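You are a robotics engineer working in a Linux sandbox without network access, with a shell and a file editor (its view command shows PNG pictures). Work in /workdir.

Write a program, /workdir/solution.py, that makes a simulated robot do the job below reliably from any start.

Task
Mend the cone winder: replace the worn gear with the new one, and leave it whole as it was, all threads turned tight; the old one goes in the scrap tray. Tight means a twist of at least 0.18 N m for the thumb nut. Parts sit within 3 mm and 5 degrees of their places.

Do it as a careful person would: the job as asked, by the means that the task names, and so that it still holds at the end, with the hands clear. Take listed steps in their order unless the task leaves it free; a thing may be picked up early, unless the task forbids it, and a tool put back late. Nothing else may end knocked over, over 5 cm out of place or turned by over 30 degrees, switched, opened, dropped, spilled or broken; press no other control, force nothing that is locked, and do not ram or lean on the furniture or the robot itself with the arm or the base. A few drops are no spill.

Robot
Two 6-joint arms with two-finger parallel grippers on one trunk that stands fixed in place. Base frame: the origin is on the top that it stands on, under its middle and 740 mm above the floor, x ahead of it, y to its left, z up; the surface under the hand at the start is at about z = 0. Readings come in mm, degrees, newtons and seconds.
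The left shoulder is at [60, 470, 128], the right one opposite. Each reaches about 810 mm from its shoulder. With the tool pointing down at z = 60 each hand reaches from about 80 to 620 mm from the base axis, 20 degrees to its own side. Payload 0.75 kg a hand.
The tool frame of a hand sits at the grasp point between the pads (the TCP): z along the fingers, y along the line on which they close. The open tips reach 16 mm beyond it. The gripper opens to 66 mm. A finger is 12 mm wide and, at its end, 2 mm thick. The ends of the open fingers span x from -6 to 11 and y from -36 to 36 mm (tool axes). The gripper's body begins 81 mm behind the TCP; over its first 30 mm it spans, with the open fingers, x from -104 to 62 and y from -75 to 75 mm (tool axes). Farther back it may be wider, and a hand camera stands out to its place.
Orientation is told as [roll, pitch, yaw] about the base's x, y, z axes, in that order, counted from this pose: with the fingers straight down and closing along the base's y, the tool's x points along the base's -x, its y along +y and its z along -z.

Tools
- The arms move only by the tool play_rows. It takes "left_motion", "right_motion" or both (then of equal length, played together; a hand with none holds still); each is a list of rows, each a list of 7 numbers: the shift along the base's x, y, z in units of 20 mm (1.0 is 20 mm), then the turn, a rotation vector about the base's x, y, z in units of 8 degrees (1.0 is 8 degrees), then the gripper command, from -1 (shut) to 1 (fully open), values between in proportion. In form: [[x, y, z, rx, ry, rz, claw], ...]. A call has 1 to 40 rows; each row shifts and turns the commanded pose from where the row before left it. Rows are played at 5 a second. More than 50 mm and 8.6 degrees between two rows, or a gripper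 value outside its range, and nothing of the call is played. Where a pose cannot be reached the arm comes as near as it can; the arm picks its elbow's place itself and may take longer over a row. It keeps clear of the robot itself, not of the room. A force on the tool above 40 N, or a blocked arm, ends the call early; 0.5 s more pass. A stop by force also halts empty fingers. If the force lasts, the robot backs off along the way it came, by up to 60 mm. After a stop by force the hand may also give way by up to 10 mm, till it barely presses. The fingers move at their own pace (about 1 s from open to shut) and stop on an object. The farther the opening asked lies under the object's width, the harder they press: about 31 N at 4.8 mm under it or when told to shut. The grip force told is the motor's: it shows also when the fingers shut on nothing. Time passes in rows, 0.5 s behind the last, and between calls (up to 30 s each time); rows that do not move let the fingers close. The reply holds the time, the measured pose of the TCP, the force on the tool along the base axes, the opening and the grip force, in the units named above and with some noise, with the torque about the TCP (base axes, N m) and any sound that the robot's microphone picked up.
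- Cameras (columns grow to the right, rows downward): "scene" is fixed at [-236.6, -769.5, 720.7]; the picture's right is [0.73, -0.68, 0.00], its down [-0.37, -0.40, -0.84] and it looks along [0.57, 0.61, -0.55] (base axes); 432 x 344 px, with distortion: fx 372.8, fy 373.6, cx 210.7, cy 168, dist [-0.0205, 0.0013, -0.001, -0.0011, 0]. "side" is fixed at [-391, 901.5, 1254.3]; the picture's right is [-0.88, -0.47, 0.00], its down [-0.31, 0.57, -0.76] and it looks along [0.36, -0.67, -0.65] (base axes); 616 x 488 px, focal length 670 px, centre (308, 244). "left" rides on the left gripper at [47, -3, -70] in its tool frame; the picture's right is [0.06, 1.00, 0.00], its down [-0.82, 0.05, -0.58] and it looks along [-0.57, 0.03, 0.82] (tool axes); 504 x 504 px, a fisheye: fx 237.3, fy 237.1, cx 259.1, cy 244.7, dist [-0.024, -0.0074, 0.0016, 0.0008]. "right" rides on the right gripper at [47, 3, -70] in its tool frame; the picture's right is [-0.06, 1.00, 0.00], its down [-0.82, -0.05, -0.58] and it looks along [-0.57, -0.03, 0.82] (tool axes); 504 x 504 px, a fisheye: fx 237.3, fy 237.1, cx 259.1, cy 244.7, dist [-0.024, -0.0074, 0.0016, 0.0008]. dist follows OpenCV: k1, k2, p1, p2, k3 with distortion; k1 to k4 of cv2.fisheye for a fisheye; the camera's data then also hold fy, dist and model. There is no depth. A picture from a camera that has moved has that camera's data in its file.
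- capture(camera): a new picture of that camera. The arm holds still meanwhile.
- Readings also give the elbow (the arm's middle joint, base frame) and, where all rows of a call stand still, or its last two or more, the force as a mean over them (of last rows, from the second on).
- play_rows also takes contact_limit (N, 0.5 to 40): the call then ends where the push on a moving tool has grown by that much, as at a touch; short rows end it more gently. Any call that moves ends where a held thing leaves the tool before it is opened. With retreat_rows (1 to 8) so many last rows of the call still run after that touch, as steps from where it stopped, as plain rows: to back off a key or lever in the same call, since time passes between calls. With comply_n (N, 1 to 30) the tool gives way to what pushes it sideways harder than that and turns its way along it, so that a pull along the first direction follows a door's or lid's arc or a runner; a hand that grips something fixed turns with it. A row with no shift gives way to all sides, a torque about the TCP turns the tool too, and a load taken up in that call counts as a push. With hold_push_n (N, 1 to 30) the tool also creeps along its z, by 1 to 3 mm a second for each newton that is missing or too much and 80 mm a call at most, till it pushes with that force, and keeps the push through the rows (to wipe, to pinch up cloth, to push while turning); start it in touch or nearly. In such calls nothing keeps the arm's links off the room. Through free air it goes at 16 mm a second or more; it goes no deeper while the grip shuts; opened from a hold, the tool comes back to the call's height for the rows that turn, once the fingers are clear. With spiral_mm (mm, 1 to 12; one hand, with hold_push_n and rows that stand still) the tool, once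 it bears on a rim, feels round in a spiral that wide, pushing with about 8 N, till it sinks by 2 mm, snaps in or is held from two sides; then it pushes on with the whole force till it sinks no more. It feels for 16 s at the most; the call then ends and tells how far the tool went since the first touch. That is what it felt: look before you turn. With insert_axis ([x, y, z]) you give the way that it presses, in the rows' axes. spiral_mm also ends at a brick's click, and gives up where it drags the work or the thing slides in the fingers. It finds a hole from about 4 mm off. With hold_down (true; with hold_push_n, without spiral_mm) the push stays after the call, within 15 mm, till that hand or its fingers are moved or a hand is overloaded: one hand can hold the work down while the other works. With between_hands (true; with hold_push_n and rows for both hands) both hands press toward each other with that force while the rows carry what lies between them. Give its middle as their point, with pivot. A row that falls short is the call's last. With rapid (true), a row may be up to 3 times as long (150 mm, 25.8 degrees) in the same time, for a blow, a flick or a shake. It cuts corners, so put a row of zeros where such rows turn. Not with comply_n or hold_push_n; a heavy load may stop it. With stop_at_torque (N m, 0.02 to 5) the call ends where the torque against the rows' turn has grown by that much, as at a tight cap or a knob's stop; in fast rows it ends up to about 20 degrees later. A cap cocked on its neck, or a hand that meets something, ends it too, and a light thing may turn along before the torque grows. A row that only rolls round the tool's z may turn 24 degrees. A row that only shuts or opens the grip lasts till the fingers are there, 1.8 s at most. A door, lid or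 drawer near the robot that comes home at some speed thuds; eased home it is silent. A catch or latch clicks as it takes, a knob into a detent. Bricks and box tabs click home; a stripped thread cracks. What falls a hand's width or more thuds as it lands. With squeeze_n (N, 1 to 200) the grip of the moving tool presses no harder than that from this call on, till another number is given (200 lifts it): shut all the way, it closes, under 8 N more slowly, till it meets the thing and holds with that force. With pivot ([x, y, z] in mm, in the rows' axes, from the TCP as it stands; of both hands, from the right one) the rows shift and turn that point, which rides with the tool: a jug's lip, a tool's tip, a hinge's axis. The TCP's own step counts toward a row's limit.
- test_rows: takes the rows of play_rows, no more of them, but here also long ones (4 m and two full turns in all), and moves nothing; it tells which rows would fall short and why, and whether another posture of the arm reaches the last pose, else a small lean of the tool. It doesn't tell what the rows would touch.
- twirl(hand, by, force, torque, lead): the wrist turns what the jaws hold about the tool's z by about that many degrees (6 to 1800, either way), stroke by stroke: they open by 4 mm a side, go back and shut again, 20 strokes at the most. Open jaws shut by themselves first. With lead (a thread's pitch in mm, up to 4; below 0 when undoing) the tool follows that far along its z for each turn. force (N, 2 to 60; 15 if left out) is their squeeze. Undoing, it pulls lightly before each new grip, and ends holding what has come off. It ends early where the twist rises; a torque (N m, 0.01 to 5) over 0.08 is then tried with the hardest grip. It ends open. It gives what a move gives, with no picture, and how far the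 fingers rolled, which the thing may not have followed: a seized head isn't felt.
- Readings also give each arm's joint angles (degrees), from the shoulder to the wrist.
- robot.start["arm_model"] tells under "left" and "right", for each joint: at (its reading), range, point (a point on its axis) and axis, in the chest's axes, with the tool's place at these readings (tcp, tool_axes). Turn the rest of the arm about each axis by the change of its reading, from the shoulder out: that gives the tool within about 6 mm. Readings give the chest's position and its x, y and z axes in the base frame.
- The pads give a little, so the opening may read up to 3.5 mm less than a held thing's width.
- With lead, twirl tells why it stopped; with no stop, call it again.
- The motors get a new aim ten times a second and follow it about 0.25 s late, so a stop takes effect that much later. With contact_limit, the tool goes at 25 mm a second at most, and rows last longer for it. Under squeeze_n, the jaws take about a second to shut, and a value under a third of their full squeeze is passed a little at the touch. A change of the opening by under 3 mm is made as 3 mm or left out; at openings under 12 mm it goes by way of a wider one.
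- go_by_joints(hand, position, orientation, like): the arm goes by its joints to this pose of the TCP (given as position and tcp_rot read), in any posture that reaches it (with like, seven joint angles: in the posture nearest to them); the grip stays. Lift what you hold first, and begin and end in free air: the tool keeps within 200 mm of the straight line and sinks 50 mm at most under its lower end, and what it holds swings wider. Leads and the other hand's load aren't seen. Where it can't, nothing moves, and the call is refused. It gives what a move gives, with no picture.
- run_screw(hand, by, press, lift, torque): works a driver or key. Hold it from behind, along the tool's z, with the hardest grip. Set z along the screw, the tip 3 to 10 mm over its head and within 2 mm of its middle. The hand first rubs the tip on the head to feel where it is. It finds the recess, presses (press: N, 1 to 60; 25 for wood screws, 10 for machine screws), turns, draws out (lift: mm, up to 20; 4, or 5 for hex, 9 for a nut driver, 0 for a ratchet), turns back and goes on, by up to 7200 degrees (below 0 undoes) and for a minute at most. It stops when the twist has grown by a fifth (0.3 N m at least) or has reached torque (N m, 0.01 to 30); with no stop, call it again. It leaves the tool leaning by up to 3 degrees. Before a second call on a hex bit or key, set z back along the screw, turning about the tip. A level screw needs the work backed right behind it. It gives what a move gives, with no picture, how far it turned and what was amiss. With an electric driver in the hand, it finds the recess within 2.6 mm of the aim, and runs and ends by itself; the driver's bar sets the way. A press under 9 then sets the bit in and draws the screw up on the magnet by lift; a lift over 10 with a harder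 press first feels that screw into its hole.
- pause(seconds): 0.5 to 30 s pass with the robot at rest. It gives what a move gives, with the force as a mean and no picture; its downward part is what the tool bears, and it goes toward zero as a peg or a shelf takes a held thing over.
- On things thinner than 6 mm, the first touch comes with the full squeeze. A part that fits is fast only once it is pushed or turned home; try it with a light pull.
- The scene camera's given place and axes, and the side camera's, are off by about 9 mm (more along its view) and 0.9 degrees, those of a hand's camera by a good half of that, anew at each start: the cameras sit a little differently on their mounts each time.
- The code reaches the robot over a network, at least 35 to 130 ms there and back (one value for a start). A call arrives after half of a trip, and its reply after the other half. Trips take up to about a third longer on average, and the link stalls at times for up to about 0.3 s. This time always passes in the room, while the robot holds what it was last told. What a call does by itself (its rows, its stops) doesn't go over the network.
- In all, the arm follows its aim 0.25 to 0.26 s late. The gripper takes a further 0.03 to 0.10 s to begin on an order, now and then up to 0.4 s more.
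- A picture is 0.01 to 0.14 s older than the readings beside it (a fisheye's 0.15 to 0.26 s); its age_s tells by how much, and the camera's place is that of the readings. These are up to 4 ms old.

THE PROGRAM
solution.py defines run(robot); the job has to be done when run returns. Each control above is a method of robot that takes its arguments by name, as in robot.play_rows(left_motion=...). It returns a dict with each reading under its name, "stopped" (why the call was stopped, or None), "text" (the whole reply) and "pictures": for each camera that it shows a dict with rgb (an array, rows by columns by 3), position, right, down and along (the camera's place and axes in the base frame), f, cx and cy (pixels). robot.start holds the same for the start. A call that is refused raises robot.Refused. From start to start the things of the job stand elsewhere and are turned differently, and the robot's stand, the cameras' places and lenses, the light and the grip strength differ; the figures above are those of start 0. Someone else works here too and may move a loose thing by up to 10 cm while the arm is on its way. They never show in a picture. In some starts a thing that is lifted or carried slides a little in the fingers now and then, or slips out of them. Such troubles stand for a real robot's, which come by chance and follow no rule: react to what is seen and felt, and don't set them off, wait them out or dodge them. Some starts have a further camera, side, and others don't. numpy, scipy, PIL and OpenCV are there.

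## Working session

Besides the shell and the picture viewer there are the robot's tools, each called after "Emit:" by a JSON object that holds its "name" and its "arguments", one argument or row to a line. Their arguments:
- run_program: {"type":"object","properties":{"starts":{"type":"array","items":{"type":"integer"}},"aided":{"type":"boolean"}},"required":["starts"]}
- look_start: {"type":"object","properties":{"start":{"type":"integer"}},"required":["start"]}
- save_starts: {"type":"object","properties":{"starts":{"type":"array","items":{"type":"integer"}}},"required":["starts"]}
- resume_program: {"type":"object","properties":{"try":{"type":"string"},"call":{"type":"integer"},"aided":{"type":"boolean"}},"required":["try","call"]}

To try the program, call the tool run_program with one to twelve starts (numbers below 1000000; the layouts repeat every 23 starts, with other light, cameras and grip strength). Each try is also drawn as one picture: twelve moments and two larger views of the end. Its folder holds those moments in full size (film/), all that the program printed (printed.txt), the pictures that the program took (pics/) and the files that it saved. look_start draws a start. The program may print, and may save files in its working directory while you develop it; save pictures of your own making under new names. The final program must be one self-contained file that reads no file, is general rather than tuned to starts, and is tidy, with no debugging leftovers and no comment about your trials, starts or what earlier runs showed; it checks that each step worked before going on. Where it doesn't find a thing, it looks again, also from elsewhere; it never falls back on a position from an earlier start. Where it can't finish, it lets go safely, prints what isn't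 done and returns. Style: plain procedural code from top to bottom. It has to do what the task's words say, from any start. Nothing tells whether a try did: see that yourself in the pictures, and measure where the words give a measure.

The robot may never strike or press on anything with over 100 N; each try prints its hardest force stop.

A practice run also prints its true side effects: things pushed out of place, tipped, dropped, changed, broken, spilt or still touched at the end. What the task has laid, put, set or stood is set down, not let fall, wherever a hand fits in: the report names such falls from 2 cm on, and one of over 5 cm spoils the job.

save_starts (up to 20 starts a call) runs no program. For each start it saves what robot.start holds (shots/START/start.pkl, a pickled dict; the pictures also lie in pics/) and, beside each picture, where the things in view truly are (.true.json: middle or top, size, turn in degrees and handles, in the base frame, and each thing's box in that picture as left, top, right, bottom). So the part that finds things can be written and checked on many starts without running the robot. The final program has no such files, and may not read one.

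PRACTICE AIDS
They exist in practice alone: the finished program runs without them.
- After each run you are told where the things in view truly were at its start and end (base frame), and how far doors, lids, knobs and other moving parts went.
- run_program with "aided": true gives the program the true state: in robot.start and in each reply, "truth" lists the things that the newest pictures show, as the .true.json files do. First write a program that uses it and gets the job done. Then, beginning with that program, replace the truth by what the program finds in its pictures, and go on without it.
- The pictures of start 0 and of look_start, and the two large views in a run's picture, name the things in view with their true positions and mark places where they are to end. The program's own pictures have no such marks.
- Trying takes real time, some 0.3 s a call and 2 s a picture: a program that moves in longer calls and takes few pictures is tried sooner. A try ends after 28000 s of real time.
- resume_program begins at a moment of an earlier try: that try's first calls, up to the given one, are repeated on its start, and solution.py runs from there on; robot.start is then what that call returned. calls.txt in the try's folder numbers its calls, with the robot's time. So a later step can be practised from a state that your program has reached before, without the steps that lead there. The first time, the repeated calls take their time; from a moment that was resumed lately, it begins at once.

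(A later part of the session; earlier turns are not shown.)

Emit:
{"name": "run_program", "arguments": {
  "starts": [636,637,638,639,640,641,642,643,644,645,646,647]
}}

```text
start 636: the program ran to its end; ended at 1144 s after 627 calls; force stops 0; side effects: none; picture: runs/067_start636/film.png
truly, at the start (base frame, mm): drive gear middle [255.0, 82.0, 58.0], turned -90.0 degrees; spindle gear middle [255.0, -40.0, 58.0], turned -90.0 degrees; new gear middle [221.0, -198.0, 23.0], turned 28.0 degrees; bridge plate middle [255.0, 30.0, 62.0], turned -90.0 degrees; thumb nut middle [255.0, 10.0, 75.0], turned -90.0 degrees; winding head middle [255.0, -40.0, 104.0], turned -90.0 degrees; winder crank middle [255.0, 99.0, 96.0], turned -90.0 degrees; worn gear middle [255.0, 10.0, 44.0], turned -84.0 degrees; scrap tray top [270.0, -340.0, 15.0], turned -90.0 degrees; cone winder base middle [255.0, 30.0, 44.0], turned -90.0 degrees; cone winder leaflet middle [585.0, -415.0, 133.0], turned -91.0 degrees; scrap tray middle [270.0, -340.0, 22.0], turned -90.0 degrees; cone winder project board middle [320.0, -70.0, 6.0], turned -90.0 degrees; blue t-shirt middle [422.0, 421.0, 34.0], its own corners (two of the hem, then the upper outer ends) [[422.0, 352.0, 2.0], [422.0, 409.0, 1.0], [516.0, 450.0, 1.0], [340.0, 362.0, 5.0]], the middle of its top edge [427.0, 512.0, 2.0], 21% lying open; paper tape roll middle [650.0, 220.0, 8.0], turned -90.0 degrees; thread spool middle [797.0, -325.0, 77.0], turned -2.0 degrees
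truly, at the end (base frame, mm): drive gear middle [254.0, 83.0, 58.0], turned -92.0 degrees; spindle gear middle [253.0, -39.0, 58.0], turned -91.0 degrees; new gear middle [253.0, 11.0, 44.0], turned 29.0 degrees; bridge plate middle [253.0, 30.0, 62.0], turned -91.0 degrees; thumb nut middle [254.0, 11.0, 75.0], turned 131.0 degrees; winding head middle [253.0, -39.0, 103.0], turned -90.0 degrees; winder crank middle [254.0, 100.0, 96.0], turned -90.0 degrees; worn gear middle [269.0, -339.0, 27.0], turned -86.0 degrees; scrap tray top [270.0, -340.0, 15.0], turned -90.0 degrees; scrap tray middle [270.0, -340.0, 22.0], turned -90.0 degrees; cone winder project board middle [320.0, -70.0, 6.0], turned -90.0 degrees; cone winder base middle [254.0, 31.0, 44.0], turned -90.0 degrees; blue t-shirt middle [422.0, 421.0, 34.0], its own corners (two of the hem, then the upper outer ends) [[422.0, 352.0, 2.0], [422.0, 409.0, 1.0], [516.0, 450.0, 1.0], [340.0, 362.0, 5.0]], the middle of its top edge [427.0, 512.0, 2.0], 21% lying open; cone winder leaflet middle [585.0, -415.0, 133.0], turned -91.0 degrees; ribbon reel middle [640.0, 315.0, 11.0], turned -20.0 degrees; paper tape roll middle [650.0, 220.0, 8.0], turned -90.0 degrees
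[979] Mishap: the left arm was stopped on its way (stopped in row 6 (left hand): the held thing left the tool; the commanded pose is now the measured one)
[1144] The cone winder is mended, and the worn gear is in the scrap tray.

start 637: the program ran to its end; ended at 1013 s after 585 calls; force stops 0; side effects: none; picture: runs/067_start637/film.png
truly, at the start (base frame, mm): drive gear middle [255.0, 82.0, 58.0], turned -90.0 degrees; spindle gear middle [255.0, -40.0, 58.0], turned -90.0 degrees; new gear middle [148.0, -218.0, 12.0], turned 83.0 degrees; bridge plate middle [255.0, 30.0, 62.0], turned -90.0 degrees; thumb nut middle [255.0, 10.0, 75.0], turned -90.0 degrees; winding head middle [255.0, -40.0, 104.0], turned -90.0 degrees; winder crank middle [255.0, 99.0, 96.0], turned -90.0 degrees; worn gear middle [255.0, 10.0, 44.0], turned -84.0 degrees; scrap tray top [286.0, -243.0, 15.0], turned -116.0 degrees; scrap tray middle [286.0, -243.0, 22.0], turned -116.0 degrees; cone winder base middle [255.0, 30.0, 44.0], turned -90.0 degrees; cone winder project board middle [320.0, -70.0, 6.0], turned -90.0 degrees; cone winder leaflet middle [582.0, -388.0, 133.0], turned -87.0 degrees; blue t-shirt middle [422.0, 421.0, 34.0], its own corners (two of the hem, then the upper outer ends) [[422.0, 352.0, 2.0], [422.0, 409.0, 1.0], [516.0, 450.0, 1.0], [340.0, 362.0, 5.0]], the middle of its top edge [427.0, 512.0, 2.0], 21% lying open; paper tape roll middle [650.0, 220.0, 8.0], turned -90.0 degrees; ribbon reel middle [640.0, 315.0, 11.0], turned -20.0 degrees
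truly, at the end (base frame, mm): drive gear middle [255.0, 84.0, 58.0], turned -91.0 degrees; spindle gear middle [254.0, -38.0, 58.0], turned -91.0 degrees; new gear middle [254.0, 12.0, 44.0], turned 80.0 degrees; bridge plate middle [255.0, 32.0, 62.0], turned -90.0 degrees; thumb nut middle [254.0, 11.0, 75.0], turned -48.0 degrees; winding head middle [254.0, -39.0, 103.0], turned -90.0 degrees; winder crank middle [254.0, 101.0, 96.0], turned -90.0 degrees; worn gear middle [285.0, -242.0, 27.0], turned -86.0 degrees; scrap tray top [286.0, -242.0, 15.0], turned -116.0 degrees; scrap tray middle [286.0, -242.0, 22.0], turned -116.0 degrees; cone winder project board middle [320.0, -69.0, 6.0], turned -90.0 degrees; cone winder base middle [254.0, 31.0, 44.0], turned -90.0 degrees; blue t-shirt middle [422.0, 421.0, 34.0], its own corners (two of the hem, then the upper outer ends) [[422.0, 352.0, 2.0], [422.0, 409.0, 1.0], [516.0, 450.0, 1.0], [340.0, 362.0, 5.0]], the middle of its top edge [427.0, 512.0, 2.0], 21% lying open; cone winder leaflet middle [582.0, -388.0, 133.0], turned -87.0 degrees; ribbon reel middle [640.0, 315.0, 11.0], turned -20.0 degrees; paper tape roll middle [650.0, 220.0, 8.0], turned -90.0 degrees
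[1012] The cone winder is mended, and the worn gear is in the scrap tray.

start 638: the program ran to its end; ended at 1267 s after 668 calls; force stops 0; side effects: none; picture: runs/067_start638/film.png
truly, at the start (base frame, mm): drive gear middle [255.0, 82.0, 58.0], turned -90.0 degrees; spindle gear middle [255.0, -40.0, 58.0], turned -90.0 degrees; new gear middle [147.0, -233.0, 17.0], turned -123.0 degrees; bridge plate middle [255.0, 30.0, 62.0], turned -90.0 degrees; thumb nut middle [255.0, 10.0, 75.0], turned -90.0 degrees; winding head middle [255.0, -40.0, 104.0], turned -90.0 degrees; winder crank middle [255.0, 99.0, 96.0], turned -90.0 degrees; worn gear middle [255.0, 10.0, 44.0], turned -84.0 degrees; scrap tray top [270.0, -340.0, 15.0], turned -90.0 degrees; scrap tray middle [270.0, -340.0, 22.0], turned -90.0 degrees; cone winder base middle [255.0, 30.0, 44.0], turned -90.0 degrees; cone winder project board middle [320.0, -70.0, 6.0], turned -90.0 degrees; cone winder leaflet middle [571.0, -388.0, 133.0], turned -90.0 degrees; paper tape roll middle [650.0, 220.0, 8.0], turned -90.0 degrees; blue t-shirt middle [422.0, 421.0, 34.0], its own corners (two of the hem, then the upper outer ends) [[422.0, 352.0, 2.0], [422.0, 409.0, 1.0], [516.0, 450.0, 1.0], [340.0, 362.0, 5.0]], the middle of its top edge [427.0, 512.0, 2.0], 21% lying open; ribbon reel middle [640.0, 315.0, 11.0], turned -20.0 degrees
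truly, at the end (base frame, mm): drive gear middle [255.0, 82.0, 58.0], turned -91.0 degrees; spindle gear middle [255.0, -40.0, 58.0], turned -90.0 degrees; new gear middle [255.0, 10.0, 44.0], turned -124.0 degrees; bridge plate middle [255.0, 29.0, 62.0], turned -90.0 degrees; thumb nut middle [255.0, 10.0, 75.0], turned -114.0 degrees; winding head middle [255.0, -40.0, 103.0], turned -90.0 degrees; winder crank middle [255.0, 99.0, 96.0], turned -90.0 degrees; worn gear middle [271.0, -339.0, 27.0], turned -84.0 degrees; scrap tray top [270.0, -340.0, 15.0], turned -90.0 degrees; scrap tray middle [270.0, -340.0, 22.0], turned -90.0 degrees; cone winder project board middle [320.0, -70.0, 6.0], turned -90.0 degrees; cone winder base middle [255.0, 30.0, 44.0], turned -90.0 degrees; blue t-shirt middle [422.0, 421.0, 34.0], its own corners (two of the hem, then the upper outer ends) [[422.0, 352.0, 2.0], [422.0, 409.0, 1.0], [516.0, 450.0, 1.0], [340.0, 362.0, 5.0]], the middle of its top edge [427.0, 512.0, 2.0], 21% lying open; cone winder leaflet middle [571.0, -388.0, 133.0], turned -90.0 degrees; ribbon reel middle [640.0, 315.0, 11.0], turned -20.0 degrees; paper tape roll middle [650.0, 220.0, 8.0], turned -90.0 degrees
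[713] Mishap: the nut has turned in the fingers
[1267] The cone winder is mended, and the worn gear is in the scrap tray.

start 639: the program ran to its end; ended at 516 s after 209 calls; force stops 0; side effects: none; picture: runs/067_start639/film.png
truly, at the start (base frame, mm): drive gear middle [255.0, 82.0, 58.0], turned -90.0 degrees; spindle gear middle [255.0, -40.0, 58.0], turned -90.0 degrees; new gear middle [233.0, -226.0, 23.0], turned 59.0 degrees; bridge plate middle [255.0, 30.0, 62.0], turned -90.0 degrees; thumb nut middle [255.0, 10.0, 75.0], turned -90.0 degrees; winding head middle [255.0, -40.0, 104.0], turned -90.0 degrees; winder crank middle [255.0, 99.0, 96.0], turned -90.0 degrees; worn gear middle [255.0, 10.0, 44.0], turned -84.0 degrees; scrap tray top [270.0, -340.0, 15.0], turned -90.0 degrees; cone winder base middle [255.0, 30.0, 44.0], turned -90.0 degrees; cone winder project board middle [320.0, -70.0, 6.0], turned -90.0 degrees; scrap tray middle [270.0, -340.0, 22.0], turned -90.0 degrees; blue t-shirt middle [422.0, 421.0, 34.0], its own corners (two of the hem, then the upper outer ends) [[422.0, 352.0, 2.0], [422.0, 409.0, 1.0], [516.0, 450.0, 1.0], [340.0, 362.0, 5.0]], the middle of its top edge [427.0, 512.0, 2.0], 21% lying open; paper tape roll middle [650.0, 220.0, 8.0], turned -90.0 degrees; cone winder leaflet middle [583.0, -390.0, 133.0], turned -92.0 degrees; ribbon reel middle [640.0, 315.0, 11.0], turned -20.0 degrees
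truly, at the end (base frame, mm): drive gear middle [255.0, 82.0, 58.0], turned -92.0 degrees; spindle gear middle [255.0, -40.0, 58.0], turned -91.0 degrees; new gear middle [233.0, -226.0, 23.0], turned 59.0 degrees; bridge plate middle [255.0, 30.0, 62.0], turned -90.0 degrees; thumb nut middle [255.0, 10.0, 75.0], turned -90.0 degrees; winding head middle [355.0, -154.0, 46.0], turned -91.0 degrees; winder crank middle [390.0, 276.0, 22.0], turned -100.0 degrees; worn gear middle [255.0, 10.0, 44.0], turned -84.0 degrees; scrap tray top [270.0, -340.0, 15.0], turned -90.0 degrees; scrap tray middle [270.0, -340.0, 22.0], turned -90.0 degrees; cone winder project board middle [320.0, -70.0, 6.0], turned -90.0 degrees; cone winder base middle [255.0, 30.0, 44.0], turned -90.0 degrees; blue t-shirt middle [422.0, 421.0, 34.0], its own corners (two of the hem, then the upper outer ends) [[422.0, 352.0, 2.0], [422.0, 409.0, 1.0], [516.0, 450.0, 1.0], [340.0, 362.0, 5.0]], the middle of its top edge [427.0, 512.0, 2.0], 21% lying open; cone winder leaflet middle [583.0, -390.0, 133.0], turned -92.0 degrees; ribbon reel middle [640.0, 315.0, 11.0], turned -20.0 degrees; paper tape roll middle [650.0, 220.0, 8.0], turned -90.0 degrees
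[223] Mishap: the left arm was stopped on its way (stopped in row 26 (left hand): the held thing left the tool; the commanded pose is now the measured one)
[516] Stopped, as the crank was not found. Not done: take the crank off; take the nut off; take the bridge off; put the worn gear in the tray; put the new g

start 640: the program ran to its end; ended at 1071 s after 607 calls; force stops 0; side effects: none; picture: runs/067_start640/film.png
truly, at the start (base frame, mm): drive gear middle [255.0, 82.0, 58.0], turned -90.0 degrees; spindle gear middle [255.0, -40.0, 58.0], turned -90.0 degrees; new gear middle [169.0, -183.0, 20.0], turned 26.0 degrees; bridge plate middle [255.0, 30.0, 62.0], turned -90.0 degrees; thumb nut middle [255.0, 10.0, 75.0], turned -90.0 degrees; winding head middle [255.0, -40.0, 104.0], turned -90.0 degrees; winder crank middle [255.0, 99.0, 96.0], turned -90.0 degrees; worn gear middle [255.0, 10.0, 44.0], turned -84.0 degrees; scrap tray top [270.0, -340.0, 15.0], turned -90.0 degrees; cone winder base middle [255.0, 30.0, 44.0], turned -90.0 degrees; cone winder project board middle [320.0, -70.0, 6.0], turned -90.0 degrees; scrap tray middle [270.0, -340.0, 22.0], turned -90.0 degrees; cone winder leaflet middle [585.0, -390.0, 133.0], turned -90.0 degrees; paper tape roll middle [650.0, 220.0, 8.0], turned -90.0 degrees; blue t-shirt middle [422.0, 421.0, 34.0], its own corners (two of the hem, then the upper outer ends) [[422.0, 352.0, 2.0], [422.0, 409.0, 1.0], [516.0, 450.0, 1.0], [340.0, 362.0, 5.0]], the middle of its top edge [427.0, 512.0, 2.0], 21% lying open; ribbon reel middle [640.0, 315.0, 11.0], turned -20.0 degrees
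truly, at the end (base frame, mm): drive gear middle [255.0, 82.0, 58.0], turned -90.0 degrees; spindle gear middle [255.0, -40.0, 58.0], turned -90.0 degrees; new gear middle [255.0, 10.0, 44.0], turned -54.0 degrees; bridge plate middle [255.0, 30.0, 62.0], turned -90.0 degrees; thumb nut middle [255.0, 10.0, 75.0], turned -52.0 degrees; winding head middle [255.0, -40.0, 103.0], turned -91.0 degrees; winder crank middle [254.0, 99.0, 96.0], turned -90.0 degrees; worn gear middle [270.0, -339.0, 27.0], turned -86.0 degrees; scrap tray top [270.0, -340.0, 15.0], turned -90.0 degrees; scrap tray middle [270.0, -340.0, 22.0], turned -90.0 degrees; cone winder project board middle [320.0, -70.0, 6.0], turned -90.0 degrees; cone winder base middle [255.0, 30.0, 44.0], turned -90.0 degrees; blue t-shirt middle [422.0, 421.0, 34.0], its own corners (two of the hem, then the upper outer ends) [[422.0, 352.0, 2.0], [422.0, 409.0, 1.0], [516.0, 450.0, 1.0], [340.0, 362.0, 5.0]], the middle of its top edge [427.0, 512.0, 2.0], 21% lying open; cone winder leaflet middle [585.0, -390.0, 133.0], turned -90.0 degrees; ribbon reel middle [640.0, 315.0, 11.0], turned -20.0 degrees; paper tape roll middle [650.0, 220.0, 8.0], turned -90.0 degrees
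[1071] The cone winder is mended, and the worn gear is in the scrap tray.

start 641: the program ran to its end; ended at 1056 s after 586 calls; force stops 0; side effects: none; picture: runs/067_start641/film.png
truly, at the start (base frame, mm): drive gear middle [255.0, 82.0, 58.0], turned -90.0 degrees; spindle gear middle [255.0, -40.0, 58.0], turned -90.0 degrees; new gear middle [158.0, -232.0, 18.0], turned -126.0 degrees; bridge plate middle [255.0, 30.0, 62.0], turned -90.0 degrees; thumb nut middle [255.0, 10.0, 75.0], turned -90.0 degrees; winding head middle [255.0, -40.0, 104.0], turned -90.0 degrees; winder crank middle [255.0, 99.0, 96.0], turned -90.0 degrees; worn gear middle [255.0, 10.0, 44.0], turned -84.0 degrees; scrap tray top [270.0, -340.0, 15.0], turned -90.0 degrees; cone winder base middle [255.0, 30.0, 44.0], turned -90.0 degrees; cone winder project board middle [320.0, -70.0, 6.0], turned -90.0 degrees; scrap tray middle [270.0, -340.0, 22.0], turned -90.0 degrees; cone winder leaflet middle [581.0, -376.0, 133.0], turned -91.0 degrees; paper tape roll middle [650.0, 220.0, 8.0], turned -90.0 degrees; blue t-shirt middle [422.0, 421.0, 34.0], its own corners (two of the hem, then the upper outer ends) [[422.0, 352.0, 2.0], [422.0, 409.0, 1.0], [516.0, 450.0, 1.0], [340.0, 362.0, 5.0]], the middle of its top edge [427.0, 512.0, 2.0], 21% lying open
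truly, at the end (base frame, mm): drive gear middle [255.0, 83.0, 58.0], turned -92.0 degrees; spindle gear middle [255.0, -39.0, 58.0], turned -90.0 degrees; new gear middle [255.0, 11.0, 44.0], turned 159.0 degrees; bridge plate middle [255.0, 31.0, 62.0], turned -90.0 degrees; thumb nut middle [255.0, 10.0, 75.0], turned 132.0 degrees; winding head middle [255.0, -40.0, 103.0], turned -91.0 degrees; winder crank middle [255.0, 100.0, 96.0], turned -91.0 degrees; worn gear middle [269.0, -340.0, 27.0], turned -86.0 degrees; scrap tray top [270.0, -340.0, 15.0], turned -90.0 degrees; scrap tray middle [270.0, -340.0, 22.0], turned -90.0 degrees; cone winder project board middle [320.0, -70.0, 6.0], turned -90.0 degrees; cone winder base middle [255.0, 30.0, 44.0], turned -90.0 degrees; blue t-shirt middle [422.0, 421.0, 34.0], its own corners (two of the hem, then the upper outer ends) [[422.0, 352.0, 2.0], [422.0, 409.0, 1.0], [516.0, 450.0, 1.0], [340.0, 362.0, 5.0]], the middle of its top edge [427.0, 512.0, 2.0], 21% lying open; cone winder leaflet middle [581.0, -376.0, 133.0], turned -91.0 degrees; ribbon reel middle [640.0, 315.0, 11.0], turned -20.0 degrees; paper tape roll middle [650.0, 220.0, 8.0], turned -90.0 degrees
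[1056] The cone winder is mended, and the worn gear is in the scrap tray.

start 642: the program ran to its end; ended at 1041 s after 574 calls; force stops 0; side effects: none; picture: runs/067_start642/film.png
truly, at the start (base frame, mm): drive gear middle [255.0, 82.0, 58.0], turned -90.0 degrees; spindle gear middle [255.0, -40.0, 58.0], turned -90.0 degrees; new gear middle [207.0, -186.0, 23.0], turned -54.0 degrees; bridge plate middle [255.0, 30.0, 62.0], turned -90.0 degrees; thumb nut middle [255.0, 10.0, 75.0], turned -90.0 degrees; winding head middle [255.0, -40.0, 104.0], turned -90.0 degrees; winder crank middle [255.0, 99.0, 96.0], turned -90.0 degrees; worn gear middle [255.0, 10.0, 44.0], turned -84.0 degrees; scrap tray top [270.0, -340.0, 15.0], turned -90.0 degrees; cone winder base middle [255.0, 30.0, 44.0], turned -90.0 degrees; scrap tray middle [270.0, -340.0, 22.0], turned -90.0 degrees; cone winder project board middle [320.0, -70.0, 6.0], turned -90.0 degrees; cone winder leaflet middle [585.0, -390.0, 133.0], turned -90.0 degrees; blue t-shirt middle [422.0, 421.0, 34.0], its own corners (two of the hem, then the upper outer ends) [[422.0, 352.0, 2.0], [422.0, 409.0, 1.0], [516.0, 450.0, 1.0], [340.0, 362.0, 5.0]], the middle of its top edge [427.0, 512.0, 2.0], 21% lying open; paper tape roll middle [650.0, 220.0, 8.0], turned -90.0 degrees; ribbon reel middle [640.0, 315.0, 11.0], turned -20.0 degrees
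truly, at the end (base frame, mm): drive gear middle [255.0, 82.0, 58.0], turned -91.0 degrees; spindle gear middle [255.0, -40.0, 58.0], turned -91.0 degrees; new gear middle [255.0, 10.0, 44.0], turned -55.0 degrees; bridge plate middle [256.0, 30.0, 62.0], turned -90.0 degrees; thumb nut middle [255.0, 10.0, 75.0], turned -53.0 degrees; winding head middle [255.0, -40.0, 103.0], turned -91.0 degrees; winder crank middle [255.0, 99.0, 96.0], turned -90.0 degrees; worn gear middle [271.0, -340.0, 27.0], turned -94.0 degrees; scrap tray top [270.0, -340.0, 15.0], turned -90.0 degrees; scrap tray middle [270.0, -340.0, 22.0], turned -90.0 degrees; cone winder project board middle [320.0, -70.0, 6.0], turned -90.0 degrees; cone winder base middle [255.0, 30.0, 44.0], turned -90.0 degrees; blue t-shirt middle [422.0, 421.0, 34.0], its own corners (two of the hem, then the upper outer ends) [[422.0, 352.0, 2.0], [422.0, 409.0, 1.0], [516.0, 450.0, 1.0], [340.0, 362.0, 5.0]], the middle of its top edge [427.0, 512.0, 2.0], 21% lying open; cone winder leaflet middle [585.0, -390.0, 133.0], turned -90.0 degrees; ribbon reel middle [640.0, 315.0, 11.0], turned -20.0 degrees; paper tape roll middle [650.0, 220.0, 8.0], turned -90.0 degrees
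[1040] The cone winder is mended, and the worn gear is in the scrap tray.

start 643: the program ran to its end; ended at 1022 s after 569 calls; force stops 0; side effects: none; picture: runs/067_start643/film.png
truly, at the start (base frame, mm): drive gear middle [255.0, 82.0, 58.0], turned -90.0 degrees; spindle gear middle [255.0, -40.0, 58.0], turned -90.0 degrees; new gear middle [150.0, -220.0, 18.0], turned 100.0 degrees; bridge plate middle [255.0, 30.0, 62.0], turned -90.0 degrees; thumb nut middle [255.0, 10.0, 75.0], turned -90.0 degrees; winding head middle [255.0, -40.0, 104.0], turned -90.0 degrees; winder crank middle [255.0, 99.0, 96.0], turned -90.0 degrees; worn gear middle [255.0, 10.0, 44.0], turned -84.0 degrees; scrap tray top [276.0, -259.0, 15.0], turned -93.0 degrees; scrap tray middle [276.0, -259.0, 22.0], turned -93.0 degrees; cone winder base middle [255.0, 30.0, 44.0], turned -90.0 degrees; cone winder project board middle [320.0, -70.0, 6.0], turned -90.0 degrees; cone winder leaflet middle [585.0, -390.0, 133.0], turned -90.0 degrees; blue t-shirt middle [422.0, 421.0, 34.0], its own corners (two of the hem, then the upper outer ends) [[422.0, 352.0, 2.0], [422.0, 409.0, 1.0], [516.0, 450.0, 1.0], [340.0, 362.0, 5.0]], the middle of its top edge [427.0, 512.0, 2.0], 21% lying open; paper tape roll middle [650.0, 220.0, 8.0], turned -90.0 degrees; ribbon reel middle [640.0, 315.0, 11.0], turned -20.0 degrees
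truly, at the end (base frame, mm): drive gear middle [254.0, 83.0, 58.0], turned -92.0 degrees; spindle gear middle [254.0, -39.0, 58.0], turned -91.0 degrees; new gear middle [254.0, 11.0, 44.0], turned 26.0 degrees; bridge plate middle [254.0, 32.0, 62.0], turned -90.0 degrees; thumb nut middle [254.0, 11.0, 75.0], turned -49.0 degrees; winding head middle [254.0, -39.0, 103.0], turned -90.0 degrees; winder crank middle [255.0, 100.0, 96.0], turned -91.0 degrees; worn gear middle [276.0, -257.0, 27.0], turned -85.0 degrees; scrap tray top [276.0, -258.0, 15.0], turned -93.0 degrees; scrap tray middle [276.0, -258.0, 22.0], turned -93.0 degrees; cone winder project board middle [320.0, -69.0, 6.0], turned -90.0 degrees; cone winder base middle [254.0, 31.0, 44.0], turned -90.0 degrees; blue t-shirt middle [422.0, 421.0, 34.0], its own corners (two of the hem, then the upper outer ends) [[422.0, 352.0, 2.0], [422.0, 409.0, 1.0], [516.0, 450.0, 1.0], [340.0, 362.0, 5.0]], the middle of its top edge [427.0, 512.0, 2.0], 21% lying open; cone winder leaflet middle [585.0, -390.0, 133.0], turned -90.0 degrees; ribbon reel middle [640.0, 315.0, 11.0], turned -20.0 degrees; paper tape roll middle [650.0, 220.0, 8.0], turned -90.0 degrees
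[1022] The cone winder is mended, and the worn gear is in the scrap tray.

start 644: the program ran to its end; ended at 1024 s after 581 calls; force stops 0; side effects: none; picture: runs/067_start644/film.png
truly, at the start (base frame, mm): drive gear middle [255.0, 82.0, 58.0], turned -90.0 degrees; spindle gear middle [255.0, -40.0, 58.0], turned -90.0 degrees; new gear middle [208.0, -172.0, 23.0], turned -121.0 degrees; bridge plate middle [255.0, 30.0, 62.0], turned -90.0 degrees; thumb nut middle [255.0, 10.0, 75.0], turned -90.0 degrees; winding head middle [255.0, -40.0, 104.0], turned -90.0 degrees; winder crank middle [255.0, 99.0, 96.0], turned -90.0 degrees; worn gear middle [255.0, 10.0, 44.0], turned -84.0 degrees; scrap tray top [270.0, -340.0, 15.0], turned -90.0 degrees; cone winder base middle [255.0, 30.0, 44.0], turned -90.0 degrees; scrap tray middle [270.0, -340.0, 22.0], turned -90.0 degrees; cone winder project board middle [320.0, -70.0, 6.0], turned -90.0 degrees; cone winder leaflet middle [574.0, -405.0, 133.0], turned -90.0 degrees; paper tape roll middle [650.0, 220.0, 8.0], turned -90.0 degrees; blue t-shirt middle [422.0, 421.0, 34.0], its own corners (two of the hem, then the upper outer ends) [[422.0, 352.0, 2.0], [422.0, 409.0, 1.0], [516.0, 450.0, 1.0], [340.0, 362.0, 5.0]], the middle of its top edge [427.0, 512.0, 2.0], 21% lying open; ribbon reel middle [640.0, 315.0, 11.0], turned -20.0 degrees
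truly, at the end (base frame, mm): drive gear middle [253.0, 84.0, 58.0], turned -91.0 degrees; spindle gear middle [252.0, -38.0, 58.0], turned -91.0 degrees; new gear middle [252.0, 12.0, 44.0], turned -121.0 degrees; bridge plate middle [253.0, 33.0, 62.0], turned -91.0 degrees; thumb nut middle [252.0, 12.0, 75.0], turned -51.0 degrees; winding head middle [252.0, -38.0, 103.0], turned -90.0 degrees; winder crank middle [253.0, 101.0, 96.0], turned -91.0 degrees; worn gear middle [271.0, -338.0, 27.0], turned -84.0 degrees; scrap tray top [270.0, -340.0, 15.0], turned -90.0 degrees; scrap tray middle [270.0, -340.0, 22.0], turned -90.0 degrees; cone winder project board middle [320.0, -70.0, 6.0], turned -90.0 degrees; cone winder base middle [252.0, 32.0, 44.0], turned -91.0 degrees; blue t-shirt middle [422.0, 421.0, 34.0], its own corners (two of the hem, then the upper outer ends) [[422.0, 352.0, 2.0], [422.0, 409.0, 1.0], [516.0, 450.0, 1.0], [340.0, 362.0, 5.0]], the middle of its top edge [427.0, 512.0, 2.0], 21% lying open; cone winder leaflet middle [574.0, -405.0, 133.0], turned -90.0 degrees; ribbon reel middle [640.0, 315.0, 11.0], turned -20.0 degrees; paper tape roll middle [650.0, 220.0, 8.0], turned -90.0 degrees
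[1024] The cone winder is mended, and the worn gear is in the scrap tray.

start 645: the program ran to its end; ended at 1032 s after 599 calls; force stops 0; side effects: none; picture: runs/067_start645/film.png
truly, at the start (base frame, mm): drive gear middle [255.0, 82.0, 58.0], turned -90.0 degrees; spindle gear middle [255.0, -40.0, 58.0], turned -90.0 degrees; new gear middle [161.0, -240.0, 19.0], turned -94.0 degrees; bridge plate middle [255.0, 30.0, 62.0], turned -90.0 degrees; thumb nut middle [255.0, 10.0, 75.0], turned -90.0 degrees; winding head middle [255.0, -40.0, 104.0], turned -90.0 degrees; winder crank middle [255.0, 99.0, 96.0], turned -90.0 degrees; worn gear middle [255.0, 10.0, 44.0], turned -84.0 degrees; scrap tray top [270.0, -340.0, 15.0], turned -90.0 degrees; cone winder base middle [255.0, 30.0, 44.0], turned -90.0 degrees; cone winder project board middle [320.0, -70.0, 6.0], turned -90.0 degrees; scrap tray middle [270.0, -340.0, 22.0], turned -90.0 degrees; cone winder leaflet middle [580.0, -402.0, 133.0], turned -91.0 degrees; paper tape roll middle [650.0, 220.0, 8.0], turned -90.0 degrees; blue t-shirt middle [422.0, 421.0, 34.0], its own corners (two of the hem, then the upper outer ends) [[422.0, 352.0, 2.0], [422.0, 409.0, 1.0], [516.0, 450.0, 1.0], [340.0, 362.0, 5.0]], the middle of its top edge [427.0, 512.0, 2.0], 21% lying open; ribbon reel middle [640.0, 315.0, 11.0], turned -20.0 degrees
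truly, at the end (base frame, mm): drive gear middle [255.0, 82.0, 58.0], turned -94.0 degrees; spindle gear middle [255.0, -40.0, 58.0], turned -91.0 degrees; new gear middle [255.0, 11.0, 44.0], turned -170.0 degrees; bridge plate middle [255.0, 30.0, 62.0], turned -90.0 degrees; thumb nut middle [255.0, 11.0, 75.0], turned -51.0 degrees; winding head middle [255.0, -40.0, 103.0], turned -91.0 degrees; winder crank middle [255.0, 99.0, 96.0], turned -90.0 degrees; worn gear middle [269.0, -339.0, 27.0], turned -85.0 degrees; scrap tray top [270.0, -340.0, 15.0], turned -90.0 degrees; scrap tray middle [270.0, -340.0, 22.0], turned -90.0 degrees; cone winder project board middle [320.0, -70.0, 6.0], turned -90.0 degrees; cone winder base middle [255.0, 31.0, 44.0], turned -90.0 degrees; blue t-shirt middle [422.0, 421.0, 34.0], its own corners (two of the hem, then the upper outer ends) [[422.0, 352.0, 2.0], [422.0, 409.0, 1.0], [516.0, 450.0, 1.0], [340.0, 362.0, 5.0]], the middle of its top edge [427.0, 512.0, 2.0], 21% lying open; cone winder leaflet middle [580.0, -402.0, 133.0], turned -91.0 degrees; ribbon reel middle [640.0, 315.0, 11.0], turned -20.0 degrees; paper tape roll middle [650.0, 220.0, 8.0], turned -90.0 degrees
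[1032] The cone winder is mended, and the worn gear is in the scrap tray.

start 646: the program ran to its end; ended at 1124 s after 672 calls; force stops 0; side effects: none; picture: runs/067_start646/film.png
truly, at the start (base frame, mm): drive gear middle [255.0, 82.0, 58.0], turned -90.0 degrees; spindle gear middle [255.0, -40.0, 58.0], turned -90.0 degrees; new gear middle [234.0, -227.0, 23.0], turned 104.0 degrees; bridge plate middle [255.0, 30.0, 62.0], turned -90.0 degrees; thumb nut middle [255.0, 10.0, 75.0], turned -90.0 degrees; winding head middle [255.0, -40.0, 104.0], turned -90.0 degrees; winder crank middle [255.0, 99.0, 96.0], turned -90.0 degrees; worn gear middle [255.0, 10.0, 44.0], turned -84.0 degrees; scrap tray top [270.0, -340.0, 15.0], turned -90.0 degrees; cone winder base middle [255.0, 30.0, 44.0], turned -90.0 degrees; scrap tray middle [270.0, -340.0, 22.0], turned -90.0 degrees; cone winder project board middle [320.0, -70.0, 6.0], turned -90.0 degrees; cone winder leaflet middle [584.0, -412.0, 133.0], turned -90.0 degrees; blue t-shirt middle [422.0, 421.0, 34.0], its own corners (two of the hem, then the upper outer ends) [[422.0, 352.0, 2.0], [422.0, 409.0, 1.0], [516.0, 450.0, 1.0], [340.0, 362.0, 5.0]], the middle of its top edge [427.0, 512.0, 2.0], 21% lying open; paper tape roll middle [650.0, 220.0, 8.0], turned -90.0 degrees; ribbon reel middle [640.0, 315.0, 11.0], turned -20.0 degrees
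truly, at the end (base frame, mm): drive gear middle [255.0, 82.0, 58.0], turned -90.0 degrees; spindle gear middle [255.0, -40.0, 58.0], turned -91.0 degrees; new gear middle [255.0, 10.0, 44.0], turned 109.0 degrees; bridge plate middle [255.0, 29.0, 62.0], turned -90.0 degrees; thumb nut middle [255.0, 10.0, 75.0], turned 132.0 degrees; winding head middle [255.0, -40.0, 103.0], turned -92.0 degrees; winder crank middle [255.0, 99.0, 96.0], turned -90.0 degrees; worn gear middle [270.0, -340.0, 27.0], turned -89.0 degrees; scrap tray top [270.0, -340.0, 15.0], turned -90.0 degrees; scrap tray middle [270.0, -340.0, 22.0], turned -90.0 degrees; cone winder project board middle [320.0, -70.0, 6.0], turned -90.0 degrees; cone winder base middle [255.0, 30.0, 44.0], turned -90.0 degrees; blue t-shirt middle [422.0, 421.0, 34.0], its own corners (two of the hem, then the upper outer ends) [[422.0, 352.0, 2.0], [422.0, 409.0, 1.0], [516.0, 450.0, 1.0], [340.0, 362.0, 5.0]], the middle of its top edge [427.0, 512.0, 2.0], 21% lying open; cone winder leaflet middle [584.0, -412.0, 133.0], turned -90.0 degrees; ribbon reel middle [640.0, 315.0, 11.0], turned -20.0 degrees; paper tape roll middle [650.0, 220.0, 8.0], turned -90.0 degrees
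[600] Mishap: the bridge does not go down
[1124] The cone winder is mended, and the worn gear is in the scrap tray.

start 647: the program ran to its end; ended at 981 s after 562 calls; force stops 0; side effects: none; picture: runs/067_start647/film.png
truly, at the start (base frame, mm): drive gear middle [255.0, 82.0, 58.0], turned -90.0 degrees; spindle gear middle [255.0, -40.0, 58.0], turned -90.0 degrees; new gear middle [148.0, -176.0, 17.0], turned 3.0 degrees; bridge plate middle [255.0, 30.0, 62.0], turned -90.0 degrees; thumb nut middle [255.0, 10.0, 75.0], turned -90.0 degrees; winding head middle [255.0, -40.0, 104.0], turned -90.0 degrees; winder crank middle [255.0, 99.0, 96.0], turned -90.0 degrees; worn gear middle [255.0, 10.0, 44.0], turned -84.0 degrees; scrap tray top [270.0, -340.0, 15.0], turned -90.0 degrees; cone winder base middle [255.0, 30.0, 44.0], turned -90.0 degrees; cone winder project board middle [320.0, -70.0, 6.0], turned -90.0 degrees; scrap tray middle [270.0, -340.0, 22.0], turned -90.0 degrees; blue t-shirt middle [422.0, 421.0, 34.0], its own corners (two of the hem, then the upper outer ends) [[422.0, 352.0, 2.0], [422.0, 409.0, 1.0], [516.0, 450.0, 1.0], [340.0, 362.0, 5.0]], the middle of its top edge [427.0, 512.0, 2.0], 21% lying open; cone winder leaflet middle [585.0, -390.0, 133.0], turned -90.0 degrees; paper tape roll middle [650.0, 220.0, 8.0], turned -90.0 degrees; ribbon reel middle [640.0, 315.0, 11.0], turned -20.0 degrees
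truly, at the end (base frame, mm): drive gear middle [255.0, 82.0, 58.0], turned -91.0 degrees; spindle gear middle [255.0, -40.0, 58.0], turned -91.0 degrees; new gear middle [254.0, 10.0, 44.0], turned -71.0 degrees; bridge plate middle [255.0, 29.0, 62.0], turned -90.0 degrees; thumb nut middle [255.0, 10.0, 75.0], turned -48.0 degrees; winding head middle [255.0, -40.0, 103.0], turned -90.0 degrees; winder crank middle [255.0, 99.0, 96.0], turned -91.0 degrees; worn gear middle [270.0, -339.0, 27.0], turned -85.0 degrees; scrap tray top [270.0, -340.0, 15.0], turned -90.0 degrees; scrap tray middle [270.0, -340.0, 22.0], turned -90.0 degrees; cone winder project board middle [320.0, -70.0, 6.0], turned -90.0 degrees; cone winder base middle [255.0, 30.0, 44.0], turned -90.0 degrees; blue t-shirt middle [422.0, 421.0, 34.0], its own corners (two of the hem, then the upper outer ends) [[422.0, 352.0, 2.0], [422.0, 409.0, 1.0], [516.0, 450.0, 1.0], [340.0, 362.0, 5.0]], the middle of its top edge [427.0, 512.0, 2.0], 21% lying open; cone winder leaflet middle [585.0, -390.0, 133.0], turned -90.0 degrees; ribbon reel middle [640.0, 315.0, 11.0], turned -20.0 degrees; paper tape roll middle [650.0, 220.0, 8.0], turned -90.0 degrees
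[981] The cone winder is mended, and the worn gear is in the scrap tray.
```

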